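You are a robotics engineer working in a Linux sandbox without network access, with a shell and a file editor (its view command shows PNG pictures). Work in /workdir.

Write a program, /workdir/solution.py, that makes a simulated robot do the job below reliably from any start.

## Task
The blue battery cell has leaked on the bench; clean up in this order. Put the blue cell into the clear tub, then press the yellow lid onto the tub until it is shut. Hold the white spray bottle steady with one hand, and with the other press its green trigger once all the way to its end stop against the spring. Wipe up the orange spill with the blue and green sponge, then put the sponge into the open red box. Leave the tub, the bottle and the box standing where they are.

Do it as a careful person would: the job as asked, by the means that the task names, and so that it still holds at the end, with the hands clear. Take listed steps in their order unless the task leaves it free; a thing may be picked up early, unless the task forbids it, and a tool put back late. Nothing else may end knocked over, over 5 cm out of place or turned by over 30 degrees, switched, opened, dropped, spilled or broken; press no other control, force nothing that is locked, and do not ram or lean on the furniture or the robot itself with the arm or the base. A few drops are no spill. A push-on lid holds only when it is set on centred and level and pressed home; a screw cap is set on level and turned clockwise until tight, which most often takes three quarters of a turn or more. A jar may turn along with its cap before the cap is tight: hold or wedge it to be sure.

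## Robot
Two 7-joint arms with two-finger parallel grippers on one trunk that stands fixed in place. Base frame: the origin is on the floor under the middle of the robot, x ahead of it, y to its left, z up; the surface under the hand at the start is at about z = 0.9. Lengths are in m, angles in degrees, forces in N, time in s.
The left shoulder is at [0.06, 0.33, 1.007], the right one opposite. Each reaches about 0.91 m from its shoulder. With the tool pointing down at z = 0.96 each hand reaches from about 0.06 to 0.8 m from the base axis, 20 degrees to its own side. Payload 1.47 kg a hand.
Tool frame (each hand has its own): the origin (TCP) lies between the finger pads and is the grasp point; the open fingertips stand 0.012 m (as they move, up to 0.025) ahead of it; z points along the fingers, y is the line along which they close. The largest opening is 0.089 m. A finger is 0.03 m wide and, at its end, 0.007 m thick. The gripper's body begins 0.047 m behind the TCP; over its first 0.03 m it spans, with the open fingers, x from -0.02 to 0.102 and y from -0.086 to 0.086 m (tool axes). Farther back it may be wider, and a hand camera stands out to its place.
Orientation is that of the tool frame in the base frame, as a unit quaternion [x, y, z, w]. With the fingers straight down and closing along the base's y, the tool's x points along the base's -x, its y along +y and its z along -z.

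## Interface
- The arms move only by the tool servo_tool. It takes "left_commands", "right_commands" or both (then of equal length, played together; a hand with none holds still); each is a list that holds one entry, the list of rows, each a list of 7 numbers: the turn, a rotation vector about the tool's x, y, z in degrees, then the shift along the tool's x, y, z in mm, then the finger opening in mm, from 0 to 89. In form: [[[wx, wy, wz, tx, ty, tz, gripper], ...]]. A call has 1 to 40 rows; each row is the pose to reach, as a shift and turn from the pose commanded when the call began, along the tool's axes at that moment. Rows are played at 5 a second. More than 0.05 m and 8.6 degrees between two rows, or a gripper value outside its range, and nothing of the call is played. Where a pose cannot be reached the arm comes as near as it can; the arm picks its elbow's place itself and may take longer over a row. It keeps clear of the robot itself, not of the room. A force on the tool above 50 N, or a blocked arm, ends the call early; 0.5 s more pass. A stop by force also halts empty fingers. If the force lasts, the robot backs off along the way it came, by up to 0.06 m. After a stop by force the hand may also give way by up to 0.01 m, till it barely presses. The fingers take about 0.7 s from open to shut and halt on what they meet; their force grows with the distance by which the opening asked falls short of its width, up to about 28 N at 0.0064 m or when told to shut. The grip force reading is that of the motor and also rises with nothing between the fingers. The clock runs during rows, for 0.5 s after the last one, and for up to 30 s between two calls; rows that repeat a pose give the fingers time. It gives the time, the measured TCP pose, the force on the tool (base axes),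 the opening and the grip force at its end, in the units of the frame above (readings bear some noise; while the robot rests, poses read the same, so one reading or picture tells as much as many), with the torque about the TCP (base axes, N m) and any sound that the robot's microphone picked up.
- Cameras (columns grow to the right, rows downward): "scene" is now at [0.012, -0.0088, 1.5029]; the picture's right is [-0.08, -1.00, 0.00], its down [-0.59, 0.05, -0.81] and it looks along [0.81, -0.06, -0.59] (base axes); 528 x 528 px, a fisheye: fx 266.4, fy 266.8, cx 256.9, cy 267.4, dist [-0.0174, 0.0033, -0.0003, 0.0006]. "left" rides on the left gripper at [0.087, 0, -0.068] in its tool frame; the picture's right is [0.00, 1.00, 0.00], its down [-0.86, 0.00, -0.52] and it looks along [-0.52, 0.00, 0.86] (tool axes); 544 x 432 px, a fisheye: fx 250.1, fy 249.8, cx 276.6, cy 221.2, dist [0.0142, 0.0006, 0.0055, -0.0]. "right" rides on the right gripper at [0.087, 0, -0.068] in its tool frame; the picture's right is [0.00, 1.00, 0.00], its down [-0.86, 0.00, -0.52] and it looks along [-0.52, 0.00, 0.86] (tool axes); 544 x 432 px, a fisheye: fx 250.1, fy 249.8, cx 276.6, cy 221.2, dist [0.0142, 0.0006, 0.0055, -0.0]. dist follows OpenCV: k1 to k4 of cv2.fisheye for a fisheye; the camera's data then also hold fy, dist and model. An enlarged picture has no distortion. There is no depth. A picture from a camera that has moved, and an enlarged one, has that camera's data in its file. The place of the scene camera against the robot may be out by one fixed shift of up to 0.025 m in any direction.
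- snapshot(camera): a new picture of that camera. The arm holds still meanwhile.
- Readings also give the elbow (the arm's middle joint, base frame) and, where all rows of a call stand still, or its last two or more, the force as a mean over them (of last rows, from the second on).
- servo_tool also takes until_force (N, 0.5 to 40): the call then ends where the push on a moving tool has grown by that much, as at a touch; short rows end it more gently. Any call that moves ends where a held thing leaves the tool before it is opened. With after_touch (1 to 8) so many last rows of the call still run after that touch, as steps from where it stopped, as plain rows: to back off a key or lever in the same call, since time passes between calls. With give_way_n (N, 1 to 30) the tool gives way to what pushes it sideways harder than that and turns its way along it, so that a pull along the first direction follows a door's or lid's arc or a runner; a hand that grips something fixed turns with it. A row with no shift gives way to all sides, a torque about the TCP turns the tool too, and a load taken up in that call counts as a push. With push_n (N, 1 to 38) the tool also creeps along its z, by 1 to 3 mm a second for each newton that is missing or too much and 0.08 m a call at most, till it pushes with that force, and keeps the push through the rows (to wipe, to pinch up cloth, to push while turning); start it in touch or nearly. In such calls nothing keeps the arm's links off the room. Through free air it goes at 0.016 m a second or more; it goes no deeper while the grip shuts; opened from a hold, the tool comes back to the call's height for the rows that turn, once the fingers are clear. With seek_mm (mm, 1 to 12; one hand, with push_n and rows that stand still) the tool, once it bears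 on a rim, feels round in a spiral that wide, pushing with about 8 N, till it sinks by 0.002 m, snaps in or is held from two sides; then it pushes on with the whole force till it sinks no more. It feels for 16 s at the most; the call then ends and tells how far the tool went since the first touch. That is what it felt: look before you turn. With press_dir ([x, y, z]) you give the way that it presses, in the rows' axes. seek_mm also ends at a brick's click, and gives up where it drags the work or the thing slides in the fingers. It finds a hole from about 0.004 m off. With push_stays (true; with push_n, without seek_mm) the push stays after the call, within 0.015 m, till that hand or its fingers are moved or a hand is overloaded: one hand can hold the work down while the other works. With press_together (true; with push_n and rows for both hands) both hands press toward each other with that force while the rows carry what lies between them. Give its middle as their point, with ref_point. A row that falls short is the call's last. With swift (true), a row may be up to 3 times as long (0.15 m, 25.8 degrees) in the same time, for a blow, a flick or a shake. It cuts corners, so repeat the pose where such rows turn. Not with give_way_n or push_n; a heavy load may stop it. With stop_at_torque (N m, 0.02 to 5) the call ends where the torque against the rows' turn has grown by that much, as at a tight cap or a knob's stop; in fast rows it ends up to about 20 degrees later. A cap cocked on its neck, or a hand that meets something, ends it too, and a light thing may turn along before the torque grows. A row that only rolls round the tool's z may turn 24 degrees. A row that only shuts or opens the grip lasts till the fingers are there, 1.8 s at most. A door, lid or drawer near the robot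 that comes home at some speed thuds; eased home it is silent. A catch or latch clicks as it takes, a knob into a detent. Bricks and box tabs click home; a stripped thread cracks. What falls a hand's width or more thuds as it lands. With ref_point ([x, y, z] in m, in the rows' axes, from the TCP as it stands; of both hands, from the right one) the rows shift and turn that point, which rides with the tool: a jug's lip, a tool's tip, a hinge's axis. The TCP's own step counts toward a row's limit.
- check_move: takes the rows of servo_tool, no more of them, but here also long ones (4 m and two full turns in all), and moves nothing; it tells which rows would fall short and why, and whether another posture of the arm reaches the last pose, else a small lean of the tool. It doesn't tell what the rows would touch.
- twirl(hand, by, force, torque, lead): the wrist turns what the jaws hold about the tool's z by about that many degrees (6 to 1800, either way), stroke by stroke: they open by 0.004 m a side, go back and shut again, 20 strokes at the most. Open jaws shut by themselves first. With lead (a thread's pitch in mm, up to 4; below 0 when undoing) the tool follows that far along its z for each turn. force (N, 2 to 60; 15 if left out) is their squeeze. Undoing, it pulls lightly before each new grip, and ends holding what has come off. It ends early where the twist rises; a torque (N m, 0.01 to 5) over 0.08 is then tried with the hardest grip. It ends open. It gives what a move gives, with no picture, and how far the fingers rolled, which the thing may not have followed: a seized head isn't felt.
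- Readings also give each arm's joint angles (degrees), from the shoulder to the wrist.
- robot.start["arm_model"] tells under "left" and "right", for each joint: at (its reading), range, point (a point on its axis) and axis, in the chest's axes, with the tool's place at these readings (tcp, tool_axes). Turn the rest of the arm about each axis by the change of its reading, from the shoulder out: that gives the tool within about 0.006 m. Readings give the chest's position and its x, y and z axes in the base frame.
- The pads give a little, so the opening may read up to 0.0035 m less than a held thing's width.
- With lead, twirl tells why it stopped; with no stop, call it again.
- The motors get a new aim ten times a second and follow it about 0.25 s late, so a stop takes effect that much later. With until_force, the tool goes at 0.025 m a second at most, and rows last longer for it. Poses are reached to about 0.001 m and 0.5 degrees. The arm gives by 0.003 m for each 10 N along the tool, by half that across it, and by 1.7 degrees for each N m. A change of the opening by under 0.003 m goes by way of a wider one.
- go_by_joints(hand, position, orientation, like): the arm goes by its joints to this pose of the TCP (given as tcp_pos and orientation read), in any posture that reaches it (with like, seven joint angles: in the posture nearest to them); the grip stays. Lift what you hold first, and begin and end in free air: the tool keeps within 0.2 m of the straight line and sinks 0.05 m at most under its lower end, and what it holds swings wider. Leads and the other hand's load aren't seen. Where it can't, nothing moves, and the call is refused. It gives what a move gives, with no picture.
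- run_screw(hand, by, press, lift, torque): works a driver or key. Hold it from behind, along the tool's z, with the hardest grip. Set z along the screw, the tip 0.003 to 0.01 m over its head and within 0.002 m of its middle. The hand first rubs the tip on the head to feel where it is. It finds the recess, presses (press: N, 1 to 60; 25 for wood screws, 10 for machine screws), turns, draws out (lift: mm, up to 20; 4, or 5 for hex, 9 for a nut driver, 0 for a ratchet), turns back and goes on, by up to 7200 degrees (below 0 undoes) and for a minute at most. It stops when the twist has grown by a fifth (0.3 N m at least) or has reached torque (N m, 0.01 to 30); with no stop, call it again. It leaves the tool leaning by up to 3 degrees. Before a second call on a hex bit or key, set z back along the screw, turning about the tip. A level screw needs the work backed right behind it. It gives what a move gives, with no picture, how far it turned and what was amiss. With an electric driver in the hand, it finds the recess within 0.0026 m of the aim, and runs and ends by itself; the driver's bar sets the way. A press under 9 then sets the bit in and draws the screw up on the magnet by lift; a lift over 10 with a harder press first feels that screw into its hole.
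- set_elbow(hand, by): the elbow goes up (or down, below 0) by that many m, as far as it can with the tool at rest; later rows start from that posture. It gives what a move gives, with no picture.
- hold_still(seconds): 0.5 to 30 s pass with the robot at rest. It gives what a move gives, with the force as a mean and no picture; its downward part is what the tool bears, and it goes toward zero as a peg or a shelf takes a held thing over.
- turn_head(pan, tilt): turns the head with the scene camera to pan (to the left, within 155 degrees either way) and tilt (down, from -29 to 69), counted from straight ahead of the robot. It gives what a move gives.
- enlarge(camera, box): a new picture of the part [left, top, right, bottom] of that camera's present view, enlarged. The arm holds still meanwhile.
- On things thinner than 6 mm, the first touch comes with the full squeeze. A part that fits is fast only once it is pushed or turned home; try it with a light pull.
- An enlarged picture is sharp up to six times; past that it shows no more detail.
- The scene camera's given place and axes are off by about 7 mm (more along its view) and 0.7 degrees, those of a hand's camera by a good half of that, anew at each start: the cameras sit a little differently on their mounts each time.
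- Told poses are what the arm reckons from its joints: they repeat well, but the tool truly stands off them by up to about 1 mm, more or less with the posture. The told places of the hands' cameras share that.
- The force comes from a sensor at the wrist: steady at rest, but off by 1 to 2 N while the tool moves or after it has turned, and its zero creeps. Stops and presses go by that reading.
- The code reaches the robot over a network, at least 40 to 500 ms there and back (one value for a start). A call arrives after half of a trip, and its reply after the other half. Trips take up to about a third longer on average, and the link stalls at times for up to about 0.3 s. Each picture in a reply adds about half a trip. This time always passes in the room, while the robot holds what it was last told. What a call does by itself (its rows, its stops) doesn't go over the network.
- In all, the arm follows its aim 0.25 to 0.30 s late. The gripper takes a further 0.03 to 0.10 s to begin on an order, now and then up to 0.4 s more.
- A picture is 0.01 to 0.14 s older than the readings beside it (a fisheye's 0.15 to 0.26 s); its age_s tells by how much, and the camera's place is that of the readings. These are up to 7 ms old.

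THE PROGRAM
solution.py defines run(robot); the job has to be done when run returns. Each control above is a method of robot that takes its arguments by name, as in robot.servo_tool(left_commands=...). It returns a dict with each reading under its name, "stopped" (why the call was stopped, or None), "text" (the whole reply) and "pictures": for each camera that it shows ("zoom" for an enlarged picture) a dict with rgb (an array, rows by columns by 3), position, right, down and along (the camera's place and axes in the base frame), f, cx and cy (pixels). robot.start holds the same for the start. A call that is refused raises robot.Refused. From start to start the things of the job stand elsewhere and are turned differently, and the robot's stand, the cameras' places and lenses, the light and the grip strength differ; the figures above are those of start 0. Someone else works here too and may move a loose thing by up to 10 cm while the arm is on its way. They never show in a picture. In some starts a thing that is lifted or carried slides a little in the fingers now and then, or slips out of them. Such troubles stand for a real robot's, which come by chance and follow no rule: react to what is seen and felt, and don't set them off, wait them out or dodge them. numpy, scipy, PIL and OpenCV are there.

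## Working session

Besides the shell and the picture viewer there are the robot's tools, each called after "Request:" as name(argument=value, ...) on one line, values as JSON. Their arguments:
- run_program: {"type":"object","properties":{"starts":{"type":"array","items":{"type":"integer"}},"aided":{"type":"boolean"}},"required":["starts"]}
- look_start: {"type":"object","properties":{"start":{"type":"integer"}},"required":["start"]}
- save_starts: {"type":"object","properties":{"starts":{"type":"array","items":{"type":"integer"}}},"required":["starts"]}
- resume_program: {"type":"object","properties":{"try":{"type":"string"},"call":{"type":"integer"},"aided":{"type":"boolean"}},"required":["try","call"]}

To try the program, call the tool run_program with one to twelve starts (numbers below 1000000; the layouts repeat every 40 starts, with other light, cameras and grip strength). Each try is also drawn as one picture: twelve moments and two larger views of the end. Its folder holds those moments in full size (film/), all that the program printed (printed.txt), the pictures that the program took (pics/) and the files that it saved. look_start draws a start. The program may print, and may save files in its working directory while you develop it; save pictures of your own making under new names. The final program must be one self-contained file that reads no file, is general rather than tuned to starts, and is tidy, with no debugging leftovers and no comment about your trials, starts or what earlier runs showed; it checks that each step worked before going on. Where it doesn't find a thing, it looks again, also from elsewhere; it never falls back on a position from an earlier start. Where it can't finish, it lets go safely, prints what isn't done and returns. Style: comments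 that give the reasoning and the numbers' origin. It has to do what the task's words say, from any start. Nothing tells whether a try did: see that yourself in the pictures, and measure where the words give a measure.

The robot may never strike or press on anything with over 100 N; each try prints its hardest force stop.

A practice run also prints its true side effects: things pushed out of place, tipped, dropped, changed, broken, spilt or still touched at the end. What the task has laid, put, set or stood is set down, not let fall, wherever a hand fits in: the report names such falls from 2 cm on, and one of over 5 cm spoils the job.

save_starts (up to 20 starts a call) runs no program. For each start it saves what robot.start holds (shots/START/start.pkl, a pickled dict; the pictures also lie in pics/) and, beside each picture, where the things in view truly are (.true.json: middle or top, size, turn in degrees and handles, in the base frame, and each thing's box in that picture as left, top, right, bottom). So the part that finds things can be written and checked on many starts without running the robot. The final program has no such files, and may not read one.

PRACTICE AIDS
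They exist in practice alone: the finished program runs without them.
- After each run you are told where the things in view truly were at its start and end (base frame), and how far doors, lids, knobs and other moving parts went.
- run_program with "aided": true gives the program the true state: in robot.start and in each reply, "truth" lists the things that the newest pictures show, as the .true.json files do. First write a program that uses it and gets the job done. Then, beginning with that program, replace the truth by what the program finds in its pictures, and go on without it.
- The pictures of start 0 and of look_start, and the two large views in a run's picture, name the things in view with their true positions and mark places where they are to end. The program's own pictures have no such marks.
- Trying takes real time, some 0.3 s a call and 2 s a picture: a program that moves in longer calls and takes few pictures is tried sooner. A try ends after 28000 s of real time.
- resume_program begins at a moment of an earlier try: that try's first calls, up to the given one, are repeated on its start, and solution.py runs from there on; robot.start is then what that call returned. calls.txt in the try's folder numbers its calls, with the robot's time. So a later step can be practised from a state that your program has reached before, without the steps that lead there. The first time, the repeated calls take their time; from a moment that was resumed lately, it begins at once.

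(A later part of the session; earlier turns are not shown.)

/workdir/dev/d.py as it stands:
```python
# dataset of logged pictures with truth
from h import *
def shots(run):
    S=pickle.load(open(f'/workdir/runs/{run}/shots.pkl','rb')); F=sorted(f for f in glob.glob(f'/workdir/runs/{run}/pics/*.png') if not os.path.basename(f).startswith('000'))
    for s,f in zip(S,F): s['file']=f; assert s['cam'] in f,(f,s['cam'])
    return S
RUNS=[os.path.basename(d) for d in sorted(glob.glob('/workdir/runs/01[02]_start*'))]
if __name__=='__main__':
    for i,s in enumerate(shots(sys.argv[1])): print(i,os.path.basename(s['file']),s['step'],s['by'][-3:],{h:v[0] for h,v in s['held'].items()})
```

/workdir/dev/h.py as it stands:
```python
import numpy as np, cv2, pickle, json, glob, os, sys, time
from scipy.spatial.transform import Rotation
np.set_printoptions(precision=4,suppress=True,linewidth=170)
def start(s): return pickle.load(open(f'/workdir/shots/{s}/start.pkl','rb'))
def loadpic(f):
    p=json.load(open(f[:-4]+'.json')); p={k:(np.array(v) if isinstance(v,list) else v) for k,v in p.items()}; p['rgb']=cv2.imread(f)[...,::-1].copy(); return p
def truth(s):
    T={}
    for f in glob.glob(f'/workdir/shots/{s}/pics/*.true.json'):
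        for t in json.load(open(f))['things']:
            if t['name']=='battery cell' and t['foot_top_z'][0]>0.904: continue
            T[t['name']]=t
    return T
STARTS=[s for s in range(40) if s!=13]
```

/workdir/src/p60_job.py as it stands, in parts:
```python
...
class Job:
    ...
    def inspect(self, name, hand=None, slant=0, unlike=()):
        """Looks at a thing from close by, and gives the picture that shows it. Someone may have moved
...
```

Request:
run_program(starts=[1,5,17,25,36,3,4,10], aided=true)

```text
start 1: the program ran to its end; ended at 469 s after 248 calls; force stops 0; side effects: cleaning sponge was let fall 3 cm into its place; picture: runs/015_start1/film.png
truly, at the start (base frame, m): battery cell middle [0.43, 0.075, 0.932], turned 102.0 degrees; sample tub middle [0.614, 0.265, 0.941], turned -109.0 degrees; spray bottle middle [0.485, -0.258, 1.035], turned -28.0 degrees; spray bottle trigger middle [0.452, -0.241, 1.125], turned to -0.0 degrees (shut 0.0, open 20.0); cleaning sponge middle [0.555, -0.15, 0.916]; reject box middle [0.793, 0.108, 0.93], turned 81.0 degrees; tub lid middle [0.42, 0.3, 0.905], turned -90.0 degrees
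truly, at the end (base frame, m): sample tub middle [0.613, 0.269, 0.941], turned -107.0 degrees; spray bottle middle [0.485, -0.26, 1.035], turned -25.0 degrees; spray bottle trigger middle [0.452, -0.244, 1.125], turned to -0.0 degrees (shut 0.0, open 20.0); cleaning sponge middle [0.792, 0.124, 0.92]; reject box middle [0.793, 0.108, 0.93], turned 81.0 degrees
truly, parts that move: spray bottle trigger turns from 0 (shut) to 20 (open) degrees: -0 at the start, -0 to 20 on the way, -0 at the end; reject box lid turns from 0 (shut) to 105 (open) degrees: 105 at the start, 105 to 105 on the way, 105 at the end; sprung contact pin slides from 0 (shut) to 3 (open) mm: -0 at the start, -0 to -0 on the way, -0 at the end; contact arm turns from 0 (shut) to 108 (open) degrees: 108 at the start, 108 to 108 on the way, 108 at the end; mode dial turns from -55 (shut) to 55 (open) degrees: -0 at the start, -0 to -0 on the way, -0 at the end; start button slides from 0 (shut) to 4 (open) mm: -0 at the start, -0 to -0 on the way, -0 at the end; analyser power switch turns from 9 (shut) to -9 (open) degrees: 9 at the start, 9 to 9 on the way, 9 at the end; upper bench drawer slides from 0 (shut) to 290 (open) mm: 0 at the start, 0 to 0 on the way, 0 at the end
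All done.

start 5: the program ran to its end; ended at 465 s after 259 calls; force stops 0; side effects: none; picture: runs/015_start5/film.png
truly, at the start (base frame, m): battery cell middle [0.437, 0.22, 0.932], turned 27.0 degrees; sample tub middle [0.646, 0.462, 0.941], turned 141.0 degrees; spray bottle middle [0.373, -0.206, 1.035], turned -168.0 degrees; spray bottle trigger middle [0.409, -0.198, 1.125], turned to -0.0 degrees (shut 0.0, open 20.0); cleaning sponge middle [0.607, 0.118, 0.916]; reject box middle [0.814, 0.129, 0.93], turned 86.0 degrees; tub lid middle [0.42, 0.3, 0.905], turned -90.0 degrees; reject box lid middle [0.744, 0.134, 1.015], turned to 105.0 degrees (shut 0.0, open 105.0); contact arm middle [0.776, -0.15, 1.075], turned to 108.0 degrees (shut 0.0, open 108.0); mode dial middle [0.71, -0.235, 0.962], turned to -0.0 degrees (shut -55.0, open 55.0)
truly, at the end (base frame, m): sample tub middle [0.637, 0.465, 0.941], turned 140.0 degrees; spray bottle middle [0.371, -0.204, 1.035], turned -170.0 degrees; spray bottle trigger middle [0.407, -0.198, 1.125], turned to -0.0 degrees (shut 0.0, open 20.0); cleaning sponge middle [0.813, 0.151, 0.92]; reject box middle [0.814, 0.129, 0.93], turned 86.0 degrees
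truly, parts that move: spray bottle trigger turns from 0 (shut) to 20 (open) degrees: -0 at the start, -0 to 20 on the way, -0 at the end; reject box lid turns from 0 (shut) to 105 (open) degrees: 105 at the start, 105 to 105 on the way, 105 at the end; contact arm turns from 0 (shut) to 108 (open) degrees: 108 at the start, 108 to 108 on the way, 108 at the end; mode dial turns from -55 (shut) to 55 (open) degrees: -0 at the start, -0 to -0 on the way, -0 at the end; sprung contact pin slides from 0 (shut) to 3 (open) mm: -0 at the start, -0 to -0 on the way, -0 at the end; start button slides from 0 (shut) to 4 (open) mm: -0 at the start, -0 to -0 on the way, -0 at the end; analyser power switch turns from 9 (shut) to -9 (open) degrees: 9 at the start, 9 to 9 on the way, 9 at the end; upper bench drawer slides from 0 (shut) to 290 (open) mm: 0 at the start, 0 to 0 on the way, 0 at the end
All done.

start 17: the program ran to its end; ended at 627 s after 381 calls; force stops 0; side effects: cleaning sponge was let fall 3 cm into its place; picture: runs/015_start17/film.png
truly, at the start (base frame, m): battery cell middle [0.363, 0.168, 0.932], turned 134.0 degrees; sample tub middle [0.655, 0.215, 0.941], turned -104.0 degrees; spray bottle middle [0.404, -0.345, 1.035], turned 49.0 degrees; spray bottle trigger middle [0.38, -0.372, 1.125], turned to -0.0 degrees (shut 0.0, open 20.0); cleaning sponge middle [0.626, -0.26, 0.916]; reject box middle [0.825, 0.069, 0.93], turned 91.0 degrees; tub lid middle [0.47, 0.3, 0.905], turned -90.0 degrees; reject box lid middle [0.755, 0.067, 1.015], turned to 105.0 degrees (shut 0.0, open 105.0)
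truly, at the end (base frame, m): sample tub middle [0.651, 0.218, 0.941], turned -103.0 degrees; spray bottle middle [0.407, -0.345, 1.035], turned 61.0 degrees; spray bottle trigger middle [0.389, -0.378, 1.125], turned to -0.0 degrees (shut 0.0, open 20.0); cleaning sponge middle [0.822, 0.085, 0.92]; reject box middle [0.825, 0.069, 0.93], turned 91.0 degrees
truly, parts that move: spray bottle trigger turns from 0 (shut) to 20 (open) degrees: -0 at the start, -0 to 20 on the way, -0 at the end; reject box lid turns from 0 (shut) to 105 (open) degrees: 105 at the start, 105 to 105 on the way, 105 at the end; contact arm turns from 0 (shut) to 108 (open) degrees: 108 at the start, 108 to 108 on the way, 108 at the end; mode dial turns from -55 (shut) to 55 (open) degrees: -0 at the start, -0 to -0 on the way, -0 at the end; start button slides from 0 (shut) to 4 (open) mm: -0 at the start, -0 to -0 on the way, -0 at the end; analyser power switch turns from 9 (shut) to -9 (open) degrees: 9 at the start, 9 to 9 on the way, 9 at the end; upper bench drawer slides from 0 (shut) to 290 (open) mm: 0 at the start, 0 to 0 on the way, 0 at the end; lower bench drawer slides from 0 (shut) to 290 (open) mm: 0 at the start, 0 to 0 on the way, 0 at the end
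While trying to spray once: stopped (left hand): the arm was blocked (forearm on something outside); the commanded pose is now the measured one
While trying to spray once: the left hand finds no way to the trigger
All done.

start 25: the program ran to its end; ended at 634 s after 337 calls; force stops 0; side effects: cleaning sponge was let fall 2 cm into its place; picture: runs/015_start25/film.png
truly, at the start (base frame, m): battery cell middle [0.379, 0.07, 0.932], turned -27.0 degrees; sample tub middle [0.56, 0.083, 0.941], turned -147.0 degrees; spray bottle middle [0.337, -0.457, 1.035], turned -78.0 degrees; spray bottle trigger middle [0.33, -0.421, 1.125], turned to -0.0 degrees (shut 0.0, open 20.0); cleaning sponge middle [0.593, -0.257, 0.916]; reject box middle [0.872, -0.049, 0.93], turned 60.0 degrees; tub lid middle [0.42, 0.2, 0.905], turned -90.0 degrees
truly, at the end (base frame, m): sample tub middle [0.479, 0.045, 0.941], turned -157.0 degrees; spray bottle middle [0.337, -0.457, 1.035], turned -77.0 degrees; spray bottle trigger middle [0.329, -0.421, 1.125], turned to -0.0 degrees (shut 0.0, open 20.0); cleaning sponge middle [0.869, -0.048, 0.92]; reject box middle [0.872, -0.049, 0.93], turned 60.0 degrees
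truly, parts that move: spray bottle trigger turns from 0 (shut) to 20 (open) degrees: -0 at the start, -0 to 20 on the way, -0 at the end; contact arm turns from 0 (shut) to 108 (open) degrees: 108 at the start, 108 to 108 on the way, 108 at the end; mode dial turns from -55 (shut) to 55 (open) degrees: -0 at the start, -0 to -0 on the way, -0 at the end; start button slides from 0 (shut) to 4 (open) mm: -0 at the start, -0 to -0 on the way, -0 at the end; analyser power switch turns from 9 (shut) to -9 (open) degrees: 9 at the start, 9 to 9 on the way, 9 at the end; bench scale tare button slides from 0 (shut) to 2 (open) mm: -0 at the start, -0 to -0 on the way, -0 at the end; reject box lid turns from 0 (shut) to 105 (open) degrees: 105 at the start, 105 to 105 on the way, 105 at the end; sprung contact pin slides from 0 (shut) to 3 (open) mm: -0 at the start, -0 to -0 on the way, -0 at the end
While trying to shut the tub: the left hand finds no way to the tub
All done.

start 36: the program ran to its end; ended at 638 s after 329 calls; force stops 0; side effects: none; picture: runs/015_start36/film.png
truly, at the start (base frame, m): battery cell middle [0.461, -0.016, 0.932], turned 161.0 degrees; sample tub middle [0.602, 0.374, 0.941], turned -125.0 degrees; spray bottle middle [0.387, -0.495, 1.035], turned 79.0 degrees; spray bottle trigger middle [0.379, -0.531, 1.125], turned to -0.0 degrees (shut 0.0, open 20.0); cleaning sponge middle [0.596, -0.26, 0.916]; reject box middle [0.858, -0.086, 0.93], turned 64.0 degrees; tub lid middle [0.42, 0.2, 0.905], turned -90.0 degrees; contact arm middle [0.776, -0.25, 1.075], turned to 108.0 degrees (shut 0.0, open 108.0); reject box lid middle [0.795, -0.055, 1.015], turned to 105.0 degrees (shut 0.0, open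 105.0)
truly, at the end (base frame, m): sample tub middle [0.601, 0.366, 0.941], turned -124.0 degrees; spray bottle middle [0.389, -0.496, 1.035], turned 79.0 degrees; spray bottle trigger middle [0.382, -0.532, 1.125], turned to -0.0 degrees (shut 0.0, open 20.0); cleaning sponge middle [0.847, -0.096, 0.92]; reject box middle [0.858, -0.086, 0.93], turned 64.0 degrees
truly, parts that move: spray bottle trigger turns from 0 (shut) to 20 (open) degrees: -0 at the start, -0 to 20 on the way, -0 at the end; contact arm turns from 0 (shut) to 108 (open) degrees: 108 at the start, 108 to 108 on the way, 108 at the end; reject box lid turns from 0 (shut) to 105 (open) degrees: 105 at the start, 105 to 105 on the way, 105 at the end; mode dial turns from -55 (shut) to 55 (open) degrees: -0 at the start, -0 to -0 on the way, -0 at the end; start button slides from 0 (shut) to 4 (open) mm: -0 at the start, -0 to -0 on the way, -0 at the end; analyser power switch turns from 9 (shut) to -9 (open) degrees: 9 at the start, 9 to 9 on the way, 9 at the end; bench scale tare button slides from 0 (shut) to 2 (open) mm: -0 at the start, -0 to -0 on the way, -0 at the end; sprung contact pin slides from 0 (shut) to 3 (open) mm: -0 at the start, -0 to -0 on the way, -0 at the end
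While trying to shut the tub: the left hand finds no way to pinch the lid
All done.

start 3: the program ran to its end; ended at 389 s after 225 calls; force stops 0; side effects: none; picture: runs/015_start3/film.png
truly, at the start (base frame, m): battery cell middle [0.682, 0.079, 0.932], turned 126.0 degrees; sample tub middle [0.725, 0.321, 0.941], turned 115.0 degrees; spray bottle middle [0.603, -0.341, 1.035], turned -2.0 degrees; spray bottle trigger middle [0.567, -0.34, 1.125], turned to -0.0 degrees (shut 0.0, open 20.0); cleaning sponge middle [0.673, -0.253, 0.916]; reject box middle [0.886, -0.022, 0.93], turned 142.0 degrees; tub lid middle [0.52, 0.2, 0.905], turned -90.0 degrees
truly, at the end (base frame, m): sample tub middle [0.719, 0.319, 0.941], turned 115.0 degrees; spray bottle middle [0.604, -0.34, 1.035], turned 1.0 degrees; spray bottle trigger middle [0.568, -0.341, 1.125], turned to -0.0 degrees (shut 0.0, open 20.0); cleaning sponge middle [0.866, -0.01, 0.936]; reject box middle [0.886, -0.022, 0.93], turned 142.0 degrees
truly, parts that move: spray bottle trigger turns from 0 (shut) to 20 (open) degrees: -0 at the start, -0 to 20 on the way, -0 at the end; contact arm turns from 0 (shut) to 108 (open) degrees: 108 at the start, 108 to 108 on the way, 108 at the end; mode dial turns from -55 (shut) to 55 (open) degrees: -0 at the start, -0 to -0 on the way, -0 at the end; start button slides from 0 (shut) to 4 (open) mm: -0 at the start, -0 to -0 on the way, -0 at the end; reject box lid turns from 0 (shut) to 105 (open) degrees: 105 at the start, 105 to 105 on the way, 105 at the end; analyser power switch turns from 9 (shut) to -9 (open) degrees: 9 at the start, 9 to 9 on the way, 9 at the end; bench scale tare button slides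 from 0 (shut) to 2 (open) mm: -0 at the start, -0 to -0 on the way, -0 at the end; sprung contact pin slides from 0 (shut) to 3 (open) mm: -0 at the start, -0 to -0 on the way, -0 at the end
All done.

start 4: the program ran to its end; ended at 586 s after 346 calls; force stops 0; side effects: none; picture: runs/015_start4/film.png
truly, at the start (base frame, m): battery cell middle [0.525, 0.083, 0.932], turned 62.0 degrees; sample tub middle [0.725, 0.225, 0.941], turned 5.0 degrees; spray bottle middle [0.543, -0.425, 1.035], turned 73.0 degrees; spray bottle trigger middle [0.532, -0.461, 1.125], turned to -0.0 degrees (shut 0.0, open 20.0); cleaning sponge middle [0.663, 0.062, 0.916]; reject box middle [0.822, -0.037, 0.93], turned 148.0 degrees; tub lid middle [0.47, 0.25, 0.905], turned -90.0 degrees
truly, at the end (base frame, m): sample tub middle [0.717, 0.227, 0.941], turned 9.0 degrees; spray bottle middle [0.451, -0.419, 1.035], turned 137.0 degrees; spray bottle trigger middle [0.478, -0.444, 1.125], turned to -0.0 degrees (shut 0.0, open 20.0); cleaning sponge middle [0.844, -0.052, 0.951]; reject box middle [0.822, -0.037, 0.93], turned 148.0 degrees
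truly, parts that move: spray bottle trigger turns from 0 (shut) to 20 (open) degrees: -0 at the start, -0 to 20 on the way, -0 at the end; sprung contact pin slides from 0 (shut) to 3 (open) mm: -0 at the start, -0 to -0 on the way, -0 at the end; contact arm turns from 0 (shut) to 108 (open) degrees: 108 at the start, 108 to 108 on the way, 108 at the end; reject box lid turns from 0 (shut) to 105 (open) degrees: 105 at the start, 105 to 105 on the way, 105 at the end; mode dial turns from -55 (shut) to 55 (open) degrees: -0 at the start, -0 to -0 on the way, -0 at the end; start button slides from 0 (shut) to 4 (open) mm: -0 at the start, -0 to -0 on the way, -0 at the end; analyser power switch turns from 9 (shut) to -9 (open) degrees: 9 at the start, 9 to 9 on the way, 9 at the end; upper bench drawer slides from 0 (shut) to 290 (open) mm: 0 at the start, 0 to 0 on the way, 0 at the end
While trying to spray once: the left hand finds no way to the bottle
All done.

start 10: the program ran to its end; ended at 639 s after 390 calls; force stops 0; side effects: spray tipped; spray was pushed out of place; pad was laid on the spill, not wiped over it; picture: runs/015_start10/film.png
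truly, at the start (base frame, m): battery cell middle [0.283, 0.093, 0.932], turned -169.0 degrees; sample tub middle [0.497, 0.123, 0.941], turned -118.0 degrees; spray bottle middle [0.263, -0.001, 1.035], turned -154.0 degrees; spray bottle trigger middle [0.296, 0.015, 1.125], turned to -0.0 degrees (shut 0.0, open 20.0); cleaning sponge middle [0.391, -0.215, 0.916]; reject box middle [0.775, 0.094, 0.93], turned -98.0 degrees; contact arm middle [0.676, -0.15, 1.075], turned to 108.0 degrees (shut 0.0, open 108.0); tub lid middle [0.32, 0.3, 0.905], turned -90.0 degrees; mode dial middle [0.61, -0.235, 0.962], turned to -0.0 degrees (shut -55.0, open 55.0); start button middle [0.6, -0.303, 0.955], slid to -0.0 (shut 0.0, open 0.004); cell analyser middle [0.635, -0.22, 0.961], turned -90.0 degrees; analyser power switch middle [0.652, -0.303, 0.956], turned to 9.0 degrees (shut 9.0, open -9.0)
truly, at the end (base frame, m): battery cell middle [0.486, 0.117, 0.936], turned -137.0 degrees; sample tub middle [0.479, 0.109, 0.941], turned -117.0 degrees; spray bottle middle [0.537, 0.319, 0.952], turned -152.0 degrees; spray bottle trigger middle [0.515, 0.407, 0.987], turned to -0.0 degrees (shut 0.0, open 20.0); cleaning sponge middle [0.391, -0.215, 0.916]; reject box middle [0.775, 0.094, 0.93], turned -98.0 degrees
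truly, parts that move: spray bottle trigger turns from 0 (shut) to 20 (open) degrees: -0 at the start, -0 to -0 on the way, -0 at the end; contact arm turns from 0 (shut) to 108 (open) degrees: 108 at the start, 108 to 108 on the way, 108 at the end; mode dial turns from -55 (shut) to 55 (open) degrees: -0 at the start, -0 to -0 on the way, -0 at the end; start button slides from 0 (shut) to 4 (open) mm: -0 at the start, -0 to -0 on the way, -0 at the end; analyser power switch turns from 9 (shut) to -9 (open) degrees: 9 at the start, 9 to 9 on the way, 9 at the end; sprung contact pin slides from 0 (shut) to 3 (open) mm: -0 at the start, -0 to -0 on the way, -0 at the end; reject box lid turns from 0 (shut) to 105 (open) degrees: 105 at the start, 105 to 105 on the way, 105 at the end; upper bench drawer slides from 0 (shut) to 290 (open) mm: 0 at the start, 0 to 0 on the way, 0 at the end
While trying to shut the tub: the lid is not where it was
While trying to shut the tub: the lid is not on the tub
While trying to shut the tub: the tub is not where it was
While trying to shut the tub: the tub is not where it was
While trying to shut the tub: the tub is not where it was
Not done: shut the tub; spray once; wipe up the spill; put the sponge into the box
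```

```bash
cd /workdir; cat /tmp/c.txt; grep -n "moved\|==\|Trouble\|find \|spot " runs/015_start10/log.txt | cut -c1-210 | head -70
```

```text
18 5 11 18 10 r>a55 z1.07 14 sink 29 rest 19 beyond -2 deg 2046 rows 216  70s
19 6 15 22 23 l>a90 z1.02 14 sink 9 rest 36 beyond -0 deg 2832 rows 243  68s
20 5 [shut_the_tub: there is no way to pinch the lid] 13 13 l>a90 z1.06 16 sink 18 rest 36 beyond 6 deg 1715 rows 128  130s
22 5 12 11 18 r>a90 z1.04 15 sink 19 rest 19 beyond -8 deg 2109 rows 248  57s
23 6 13 13 14 r>a90 z1.05 13 sink 26 rest 19 beyond -3 deg 2037 rows 256  68s
24 7 12 16 15 r>a90 z1.05 19 sink 19 rest 19 beyond -10 deg 2459 rows 217  62s
26 5 12 15 15 r>a90 z1.11 l>a30 z1.05 20 sink -7 rest 36 beyond -8 deg 2427 rows 258  64s
27 5 13 17 13 r>a90 z1.04 l>a55 z1.08 24 sink 22 rest 19 beyond -8 deg 2669 rows 227  84s
29 5 [shut_the_tub: there is no way to pinch the lid] 15 19 r>a90 z1.06 22 sink 19 rest 19 beyond -12 deg 2132 rows 173  61s
30 4 13 15 15 r>a90 z1.05 22 sink 22 rest 19 beyond -5 deg 2525 rows 240  84s
32 5 14 14 18 r>a90 z1.14 17 sink 9 rest 36 beyond -3 deg 2520 rows 243  62s
33 6 12 18 22 r>a90 z1.14 l>a55 z1.12 21 sink -4 rest 36 beyond -15 deg 2686 rows 264  71s
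34 7 21 17 18 l>a90 z1.05 12 sink 23 rest 19 beyond -3 deg 2623 rows 238  92s
35 5 13 18 20 l>a90 z1.14 15 sink 19 rest 19 beyond -10 deg 2411 rows 220  62s
37 5 12 16 20 r>a30 z1.09 11 sink -7 rest 36 beyond -8 deg 2264 rows 216  65s
38 4 15 14 16 l>a55 z1.04 10 sink 7 rest 36 beyond -1 deg 2091 rows 234  67s
39 5 13 17 19 l>a90 z1.02 r>a30 z1.06 28 sink 29 rest 19 beyond -2 deg 2988 rows 228  66s
0 5 [shut_the_tub: there is no way to pinch the lid] [spray: the two hands cannot both reach the bottle] [wipe: there is no way to take the sponge] [box_the_sponge: there is no way to take the sponge] sink -3 rest 19 beyond 300 deg 671 rows 32  25s
6 6 11 [spray: the two hands cannot both reach the bottle] 17 r>a55 z1.13 l>a30 z1.03 18 sink -6 rest 36 beyond -17 deg 1915 rows 200  53s
8 5 13 17 [wipe: there is no way to take the sponge] [box_the_sponge: there is no way to take the sponge] sink -3 rest 19 beyond 105 deg 1581 rows 136  43s
21 6 [shut_the_tub: there is no way to pinch the lid] 19 21 r>a90 z1.10 12 sink 19 rest 19 beyond -8 deg 2481 rows 123  62s
1:== survey cpu 0
17:   find box [0, 3] 1.0 True q 0.95
19:   find lid [0, 3] 1.0 True q 0.69
21:   find sponge [0, 3] 1.0 True q 0.64
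41:   find box [0, 6, 3, 9] 1.0 True q 0.91
43:   find lid [0, 6, 3, 9] 1.0 True q 0.77
45:   find sponge [0, 6, 3, 9] 1.0 True q 0.71
47:   find sponge [0, 6, 3, 9] 1.0 True q 0.71
49:   find bottle [0, 6, 3, 9] 1.0 True q 0.66
51:   find cell [0, 6, 3, 9] 1.0 True q 0.71
53:   find tub [0, 6, 3, 9] 1.0 True q 0.28
54:== tub_the_cell cpu 25
61:   find tub [12] 0.02 True q 0.52
67:   spot cell 13 True q 0.83
72:      moved battery cell [0.283, 0.093, 0.933] -> [0.273, 0.1, 1.001] tilt 0 yaw -169.0 
74:      moved battery cell [0.273, 0.1, 1.001] -> [0.444, 0.164, 1.187] tilt 24 yaw -144.0 
76:      moved battery cell [0.444, 0.164, 1.187] -> [0.497, 0.122, 1.03] tilt 0 yaw -139.0 
79:   find tub [14] 0.02 True q 0.65
81:      moved battery cell [0.497, 0.122, 1.03] -> [0.498, 0.124, 1.031] tilt 0 yaw -138.0 
83:      moved battery cell [0.498, 0.124, 1.031] -> [0.499, 0.125, 0.951] tilt 0 yaw -138.0 
85:      moved battery cell [0.499, 0.125, 0.951] -> [0.499, 0.124, 0.937] tilt 0 yaw -138.0 
91:   spot cell 15 True q 0.75
92:== shut_the_tub cpu 27
96:   find tub [16] 0.02 True q 0.53
100:   spot lid 17 True q 0.97
106:   spot lid 18 True q 0.95
110:      moved tub lid [0.32, 0.3, 0.905] -> [0.214, 0.222, 0.905] tilt 0 yaw -86.0 
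116:   spot lid 19 True q 0.98
124:      moved tub lid [0.214, 0.222, 0.905] -> [0.233, 0.227, 0.961] tilt 3 yaw -86.0 
126:      moved tub lid [0.233, 0.227, 0.961] -> [0.273, 0.29, 1.187] tilt 4 yaw -75.0 
128:      moved tub lid [0.273, 0.29, 1.187] -> [0.464, 0.252, 1.121] tilt 9 yaw -78.0 
130:      moved tub lid [0.464, 0.252, 1.121] -> [0.511, 0.121, 1.027] tilt 14 yaw -100.0 
133:   find tub [20] 0.02 True q 0.43
135:      moved tub lid [0.511, 0.121, 1.027] -> [0.507, 0.119, 1.027] tilt 14 yaw -100.0 
137:      moved tub lid [0.507, 0.119, 1.027] -> [0.508, 0.119, 1.002] tilt 14 yaw -100.0 
139:      moved tub lid [0.508, 0.119, 1.002] -> [0.507, 0.119, 0.99] tilt 14 yaw -100.0 
142:      moved battery cell [0.499, 0.124, 0.936] -> [0.488, 0.121, 0.936] tilt 0 yaw -135.0 
143:      moved sample tub [0.497, 0.123, 0.941] -> [0.486, 0.119, 0.941] tilt 0 yaw -114.0 
144:      moved tub lid [0.507, 0.12, 0.991] -> [0.489, 0.119, 0.995] tilt 14 yaw -100.0 
146:      moved tub lid [0.489, 0.119, 0.995] -> [0.489, 0.12, 0.992] tilt 14 yaw -100.0 
149:      moved tub lid [0.489, 0.12, 0.992] -> [0.488, 0.12, 0.985] tilt 4 yaw -99.0 
153:      moved spray bottle [0.263, -0.001, 1.035] -> [0.413, 0.052, 1.136] tilt 18 yaw -120.0 
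155:      moved spray bottle [0.413, 0.052, 1.136] -> [0.497, 0.095, 1.147] tilt 7 yaw -90.0 
157:   spot lid 21 False q 0.00
159:      moved battery cell [0.488, 0.121, 0.936] -> [0.486, 0.117, 0.936] tilt 0 yaw -137.0 
160:      moved sample tub [0.487, 0.119, 0.941] -> [0.479, 0.109, 0.941] tilt 0 yaw -117.0 
161:      moved spray bottle [0.498, 0.096, 1.147] -> [0.537, 0.319, 0.952] tilt 91 yaw -152.0 
162:      moved tub lid [0.488, 0.12, 0.985] -> [0.51, 0.159, 0.951] tilt 70 yaw -94.0 
164:   spot lid 22 False q 0.29
165:   find lid [21, 22] 0.125 False q 0.12
169:      moved spray bottle trigger [0.296, 0.015, 1.125] -> [0.515, 0.407, 0.987] tilt None yaw None -0.0
170:   spot lid 23 False q 0.23
171:   find lid [22, 23] 0.125 False q 0.26
175:   spot lid 24 False q 0.16
176:   find lid [23, 24] 0.125 False q 0.20
185:    raise Trouble(f"the {name} is not where it was")
186:<run_path>.Trouble: the lid is not where it was
222:   find lid [25, 31, 28, 34] 1.0 False q 0.21
228:   spot lid 37 False q 0.22
231:   spot lid 38 False q 0.29
233:   find lid [37, 38] 0.125 True q 0.57
236:   spot lid 39 False q 0.50
241:   spot lid 40 True q 0.82
247:    raise Trouble("the lid is not on the tub")
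248:<run_path>.Trouble: the lid is not on the tub
287:   find lid [41, 50, 44, 47] 1.0 False q 0.12
288:   find tub [41, 50, 44, 47] 1.0 False q 0.20
294:   find tub [53] 0.02 False q -0.11
297:   find tub [54] 0.02 False q -0.09
298:   find tub [53, 54] 0.125 False q 0.15
```

View /workdir/runs/015_start10/film.png

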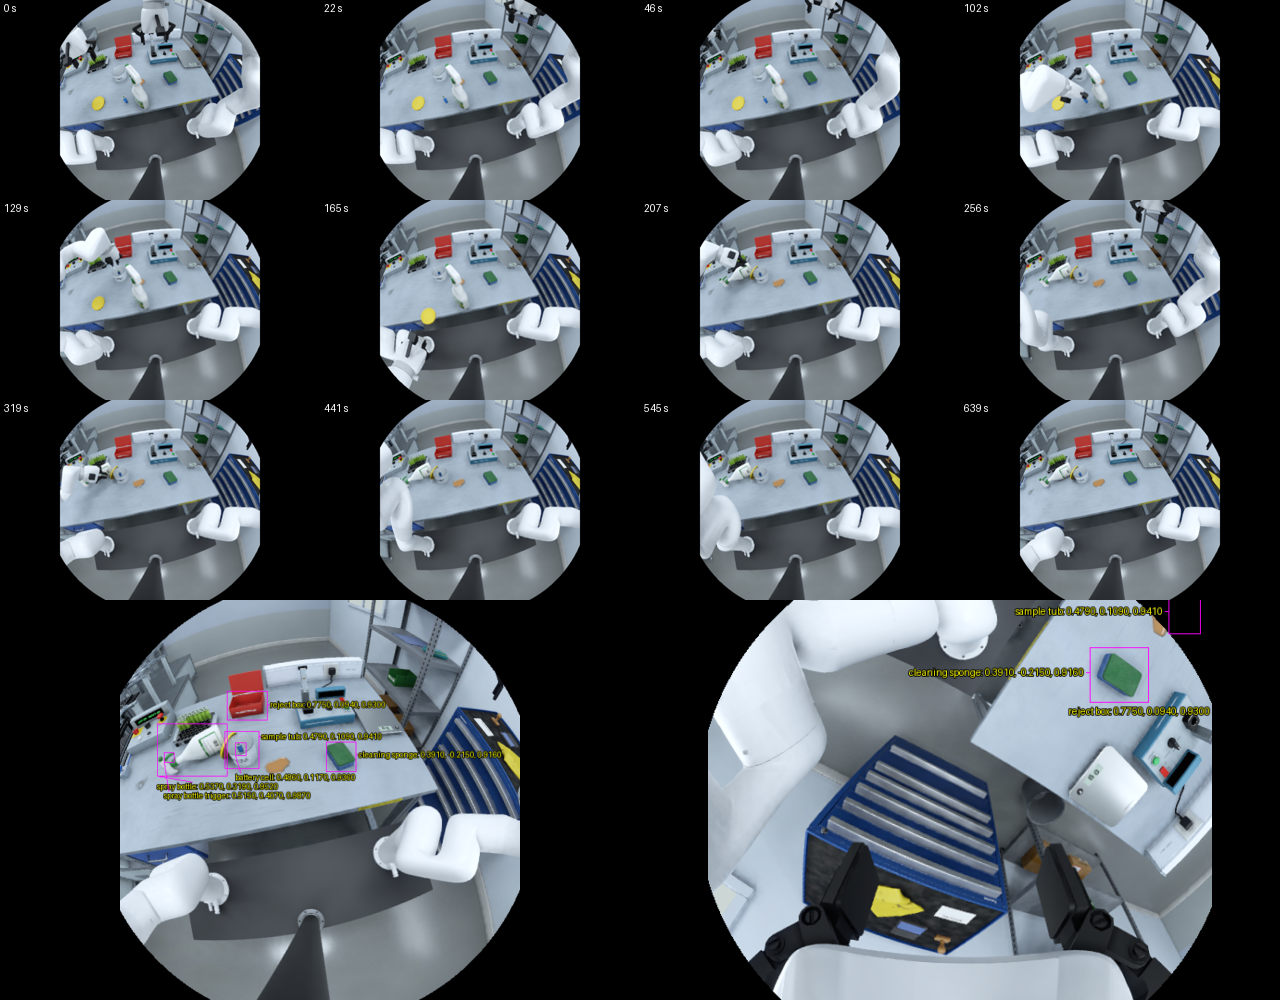

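```bash
cd /workdir; sed -n 120,165p runs/015_start10/log.txt | cut -c1-230; cd dev; python3 - <<'E'
from d import *
S=shots('015_start10')
for i in (20,21,22): print(i,S[i]['file'],S[i]['state']['left_tcp_pos'],S[i]['state']['left_orientation'],S[i]['state']['left_joint angles'],S[i]['things']['bottle'][0])
from mont import mont
import inspect; print(inspect.signature(mont))
E
ls ../runs/015_start10/film; cat mont.py
```

```text
92 go_by l 169.2 [0.1118, 0.1969, 0.9067] F [0.5, 0.2, 0.2] w 0.0304 0.1 2.0 
93 servo l 171.7 [0.1512, 0.2072, 0.9046] F [-0.1, -0.3, -0.2] w 0.0304 0.1  
94 servo l 173.0 [0.1512, 0.2071, 0.9054] F [0.4, -0.3, 2.3] w 0.0096 28.1  
95 servo l 175.0 [0.1703, 0.2121, 0.9643] F [-0.2, 0.0, -0.1] w 0.0096 27.6  
      moved tub lid [0.214, 0.222, 0.905] -> [0.233, 0.227, 0.961] tilt 3 yaw -86.0 
96 go_by l 177.8 [0.2135, 0.2637, 1.1828] F [-0.3, 0.0, -0.4] w 0.0096 27.7 8.0 
      moved tub lid [0.233, 0.227, 0.961] -> [0.273, 0.29, 1.187] tilt 4 yaw -75.0 
97 go_by l 179.8 [0.4033, 0.2302, 1.1301] F [-0.1, -0.4, -0.3] w 0.0096 27.7 2.0 
      moved tub lid [0.273, 0.29, 1.187] -> [0.464, 0.252, 1.121] tilt 9 yaw -78.0 
98 go_by l 181.8 [0.4477, 0.1236, 1.042] F [-0.2, -0.2, -0.2] w 0.0096 28.2 1.0 
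      moved tub lid [0.464, 0.252, 1.121] -> [0.511, 0.121, 1.027] tilt 14 yaw -100.0 
100 snapshot {'camera': 'left'} 20
   note tub [0.4952 0.1213 0.9   ] 0 up [0. 0. 1.] err [-2. -2.  0.] 0
   find tub [20] 0.02 True q 0.43
101 servo l 185.1 [0.4436, 0.1209, 1.0421] F [0.0, -0.1, -0.3] w 0.0096 27.8  
      moved tub lid [0.511, 0.121, 1.027] -> [0.507, 0.119, 1.027] tilt 14 yaw -100.0 
102 servo l 187.2 [0.444, 0.121, 1.0175] F [0.1, 0.1, 0.0] w 0.0096 27.3  
      moved tub lid [0.507, 0.119, 1.027] -> [0.508, 0.119, 1.002] tilt 14 yaw -100.0 
103 servo l 189.7 [0.4435, 0.1211, 1.0048] F [-0.4, 0.0, 0.9] w 0.0096 27.7  stopped in row 8 (left hand): the force on the tool changed by as much as was asked; the commanded pose now lies on the 
      moved tub lid [0.508, 0.119, 1.002] -> [0.507, 0.119, 0.99] tilt 14 yaw -100.0 
104 servo l 190.8 [0.4435, 0.1209, 1.0056] F [-0.2, -0.1, -0.2] w 0.0096 28.0  
105 servo l 193.4 [0.4248, 0.1207, 1.0098] F [0.2, -0.2, 0.1] w 0.0096 27.9  
      moved battery cell [0.499, 0.124, 0.936] -> [0.488, 0.121, 0.936] tilt 0 yaw -135.0 
      moved sample tub [0.497, 0.123, 0.941] -> [0.486, 0.119, 0.941] tilt 0 yaw -114.0 
      moved tub lid [0.507, 0.12, 0.991] -> [0.489, 0.119, 0.995] tilt 14 yaw -100.0 
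106 servo l 194.7 [0.425, 0.1209, 1.0098] F [-0.1, 0.0, 0.1] w 0.0144 0.1  
      moved tub lid [0.489, 0.119, 0.995] -> [0.489, 0.12, 0.992] tilt 14 yaw -100.0 
   note lid [0.4882 0.1211 0.9915] 0 up [-0.2 -0.   1. ] err [-1.  1. 18.] 0
107 servo l 196.2 [0.3886, 0.1214, 1.0175] F [-0.2, -0.2, 0.1] w 0.0144 0.0  
      moved tub lid [0.489, 0.12, 0.992] -> [0.488, 0.12, 0.985] tilt 4 yaw -99.0 
108 servo l 197.6 [0.3763, 0.1212, 1.0699] F [0.1, -0.8, -1.7] w 0.0144 0.1  
   note lid [0.4952 0.1213 0.9785] 0 up [0. 0. 1.] err [7. 1. 3.] 0
109 go_by l 199.7 [0.4208, 0.1377, 1.1019] F [-0.4, -0.1, -7.9] w 0.0144 0.0 1.0 
      moved spray bottle [0.263, -0.001, 1.035] -> [0.413, 0.052, 1.136] tilt 18 yaw -120.0 
110 go_by l 201.5 [0.4343, 0.1213, 1.1005] F [-0.8, -0.5, -8.4] w 0.0144 0.1 2.0 
      moved spray bottle [0.413, 0.052, 1.136] -> [0.497, 0.095, 1.147] tilt 7 yaw -90.0 
112 snapshot {'camera': 'left'} 21
   spot lid 21 False q 0.00
113 go_by l 206.6 [0.466, 0.1852, 1.0982] F [-0.4, -0.2, 0.0] w 0.0144 0.1 1.0 
      moved battery cell [0.488, 0.121, 0.936] -> [0.486, 0.117, 0.936] tilt 0 yaw -137.0 
      moved sample tub [0.487, 0.119, 0.941] -> [0.479, 0.109, 0.941] tilt 0 yaw -117.0 
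      moved spray bottle [0.498, 0.096, 1.147] -> [0.537, 0.319, 0.952] tilt 91 yaw -152.0 
      moved tub lid [0.488, 0.12, 0.985] -> [0.51, 0.159, 0.951] tilt 70 yaw -94.0 
115 snapshot {'camera': 'left'} 22
   spot lid 22 False q 0.29
   find lid [21, 22] 0.125 False q 0.12
20 /workdir/runs/015_start10/pics/123_left.png [0.4476, 0.1235, 1.0424] [0.55, -0.55, 0.446, -0.443] [21.1, -32.5, 19.2, 156.6, -110.1, 35.6, 45.2] [ 0.2591 -0.0014  0.9   ]
21 /workdir/runs/015_start10/pics/137_left.png [0.4351, 0.1219, 1.1012] [0.985, -0.002, 0.175, -0.003] [41.3, -23.1, -5.3, 123.0, -15.6, 64.4, 40.7] [ 0.2591 -0.0014  0.9   ]
22 /workdir/runs/015_start10/pics/141_left.png [0.466, 0.1852, 1.0981] [0.811, 0.508, -0.072, 0.281] [32.5, -24.3, -22.4, 126.3, 23.2, 61.3, 66.3] [ 0.2591 -0.0014  0.9   ]
(files, out, cols=3, scale=1.0, labels=None)
00_0s.png
01_22s.png
02_46s.png
03_102s.png
04_129s.png
05_165s.png
06_207s.png
07_256s.png
08_319s.png
09_441s.png
10_545s.png
11_639s.png
import sys,cv2,numpy as np
def mont(files,out,cols=3,scale=1.0,labels=None):
    ims=[cv2.imread(f) if isinstance(f,str) else f for f in files]
    ims=[cv2.resize(i,None,fx=scale,fy=scale,interpolation=cv2.INTER_AREA if scale<1 else cv2.INTER_CUBIC) for i in ims]
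    h=max(i.shape[0] for i in ims);w=max(i.shape[1] for i in ims)
    rows=(len(ims)+cols-1)//cols
    M=np.zeros((rows*h,cols*w,3),np.uint8)
    for k,i in enumerate(ims):
        r,c=divmod(k,cols);M[r*h:r*h+i.shape[0],c*w:c*w+i.shape[1]]=i
        l=labels[k] if labels else (files[k][-28:] if isinstance(files[k],str) else str(k))
        cv2.putText(M,l,(c*w+3,r*h+14),0,0.45,(0,0,0),3);cv2.putText(M,l,(c*w+3,r*h+14),0,0.45,(0,255,255),1)
    cv2.imwrite(out,M)
if __name__=='__main__':
    mont(sys.argv[4:],sys.argv[1],int(sys.argv[2]),float(sys.argv[3]))
```

```bash
cd /workdir; n=$(grep -n "== spray" runs/015_start17/log.txt | cut -d: -f1); sed -n "$n,+55p" runs/015_start17/log.txt | grep -v '^  File\|^    [a-z^~]\|^    *\^' | cut -c1-200; echo; grep -n "moved sample tub\|==\|Trouble\|find \|spot " runs/015_start25/log.txt | cut -c1-160 | sed -n 12,45p
```

```text
== spray cpu 32
121 go_by l 179.5 [0.462, 0.4422, 1.2289] F [-0.2, 0.1, 0.4] w 0.0 19.5 1.0 
122 go_by l 181.8 [0.1614, 0.5001, 1.32] F [-0.5, -0.1, -0.4] w 0.0 19.4 1.0 
123 go_by r 183.5 [0.3799, -0.3922, 1.246] F [1.1, 3.6, 0.3] w 0.0888 0.1 1.0 
125 snapshot {'camera': 'right'} 23
   note bottle [ 0.4065 -0.3398  0.9   ] -130 up [0. 0. 1.] err [-0.  2. -0.] 1
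   spot bottle 23 True q 0.73
126 go_by r 186.5 [0.3535, -0.2986, 1.1938] F [2.7, 3.5, 0.0] w 0.0888 0.1 1.0 
127 go_by r 187.8 [0.3315, -0.238, 1.1785] F [4.7, 1.9, 0.7] w 0.0888 0.1 1.0 
129 snapshot {'camera': 'right'} 24
   note bottle [ 0.4056 -0.3424  0.9   ] -129 up [0. 0. 1.] err [-1. -1. -0.] 2
   spot bottle 24 True q 0.73
130 servo l 193.1 [0.1599, 0.5001, 1.3198] F [0.0, 0.0, -0.6] w 0.0605 0.1  
131 go_by r 194.5 [0.2903, -0.3929, 1.2648] F [2.7, 1.9, -0.4] w 0.0888 0.1 1.0 
132 go_by r 195.9 [0.1598, -0.4997, 1.3201] F [1.1, 1.7, -0.7] w 0.0888 0.0 0.0 
133 go_by l 197.6 [0.4932, 0.2525, 1.2197] F [-0.3, -0.1, -0.1] w 0.0605 0.1 10.0 
134 go_by l 199.3 [0.4872, -0.1087, 1.0906] F [-0.2, -0.5, 0.0] w 0.0605 0.2 4.0 
135 go_by l 201.2 [0.4663, -0.2695, 1.1488] F [-0.1, -0.6, 0.0] w 0.0605 0.1 53.0 
136 go_by l 203.0 [0.5526, -0.2615, 1.0693] F [-0.4, -0.9, 0.2] w 0.0605 0.0 4.0 stopped (left hand): the arm was blocked (forearm on something outside); the commanded pose is now the measured one the
Traceback (most recent call last):
<run_path>.Trouble: stopped (left hand): the arm was blocked (forearm on something outside); the commanded pose is now the measured one

138 go_by l 206.3 [0.5318, -0.1033, 1.0788] F [-0.3, -0.6, 0.0] w 0.0605 0.0 2.0  stops so far: 1
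139 go_by l 207.9 [0.5075, 0.2539, 1.2133] F [-0.1, -0.2, -0.2] w 0.0605 0.0 1.0  stops so far: 1
140 go_by l 210.2 [0.1618, 0.4995, 1.3191] F [-0.1, 0.1, -0.5] w 0.0605 0.1 1.0  stops so far: 1
141 go_by r 211.6 [0.2074, -0.4091, 1.3439] F [0.5, 0.7, -0.6] w 0.0888 0.2 1.0  stops so far: 1
142 go_by r 213.0 [0.2862, -0.3432, 1.3317] F [-0.2, 0.3, -0.4] w 0.0888 0.0 2.0  stops so far: 1
144 snapshot {'camera': 'right'} 25
145 servo r 215.5 [0.2852, -0.2745, 1.3325] F [-0.1, -0.4, -0.8] w 0.0888 0.0   stops so far: 1
147 snapshot {'camera': 'right'} 26
148 servo r 218.0 [0.3447, -0.3082, 1.3327] F [0.0, 0.6, -0.3] w 0.0888 0.0   stops so far: 1
150 snapshot {'camera': 'right'} 27
151 go_by l 221.6 [0.1906, 0.387, 1.3506] F [0.0, 0.0, -0.6] w 0.0605 0.0 1.0  stops so far: 1
152 go_by l 223.1 [0.286, 0.3172, 1.3316] F [-0.1, 0.0, -0.6] w 0.0605 0.0 2.0  stops so far: 1
154 snapshot {'camera': 'left'} 28
155 servo l 225.7 [0.2856, 0.3864, 1.3327] F [0.0, 0.0, -0.5] w 0.0605 0.1   stops so far: 1
157 snapshot {'camera': 'left'} 29
158 servo l 228.2 [0.3444, 0.3515, 1.3327] F [-0.2, 0.0, -0.6] w 0.0605 0.0   stops so far: 1
160 snapshot {'camera': 'left'} 30
161 go_by l 231.3 [0.4484, 0.4099, 1.2601] F [-0.2, 0.5, -0.1] w 0.0605 0.0 3.0  stops so far: 1

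54:== tub_the_cell cpu 25
60:   find tub [12] 0.02 True q 0.58
63:      moved sample tub [0.56, 0.083, 0.941] -> [0.473, 0.039, 0.941] tilt 0 yaw -156.0 
68:   spot cell 13 True q 0.85
79:   find tub [14] 0.02 False q 0.06
83:   find tub [15] 0.02 False q 0.05
87:   find tub [16] 0.02 False q 0.04
89:   find tub [15, 16] 0.125 True q 0.55
94:   find tub [17] 0.02 True q 0.59
99:   find tub [18] 0.02 True q 0.59
111:   spot cell 19 True q 0.72
112:== shut_the_tub cpu 29
116:   find tub [20] 0.02 True q 0.63
120:   spot lid 21 True q 0.98
125:   spot lid 22 True q 0.97
135:   spot lid 23 True q 0.99
160:    raise Trouble(f"the {hand} hand finds no way {what}")
161:<run_path>.Trouble: the left hand finds no way to the tub
222:   find tub [24, 30, 27, 33] 1.0 True q 0.31
232:   find tub [36] 0.02 True q 0.41
243:      moved sample tub [0.473, 0.039, 0.941] -> [0.478, 0.046, 0.941] tilt 0 yaw -157.0 
256:   spot lid 37 True q 0.99
261:   spot lid 38 True q 0.98
269:== spray cpu 55
276:   spot bottle 39 False q 0.32
281:   spot bottle 40 False q 0.34
283:   find bottle [39, 40] 0.125 True q 0.69
287:   spot bottle 41 True q 0.66
293:   spot bottle 42 True q 0.68
298:   spot bottle 43 True q 0.24
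330:== wipe cpu 60
335:   spot box 44 True q 0.92
340:   spot sponge 45 True q 0.96
346:   spot sponge 46 True q 0.93
```

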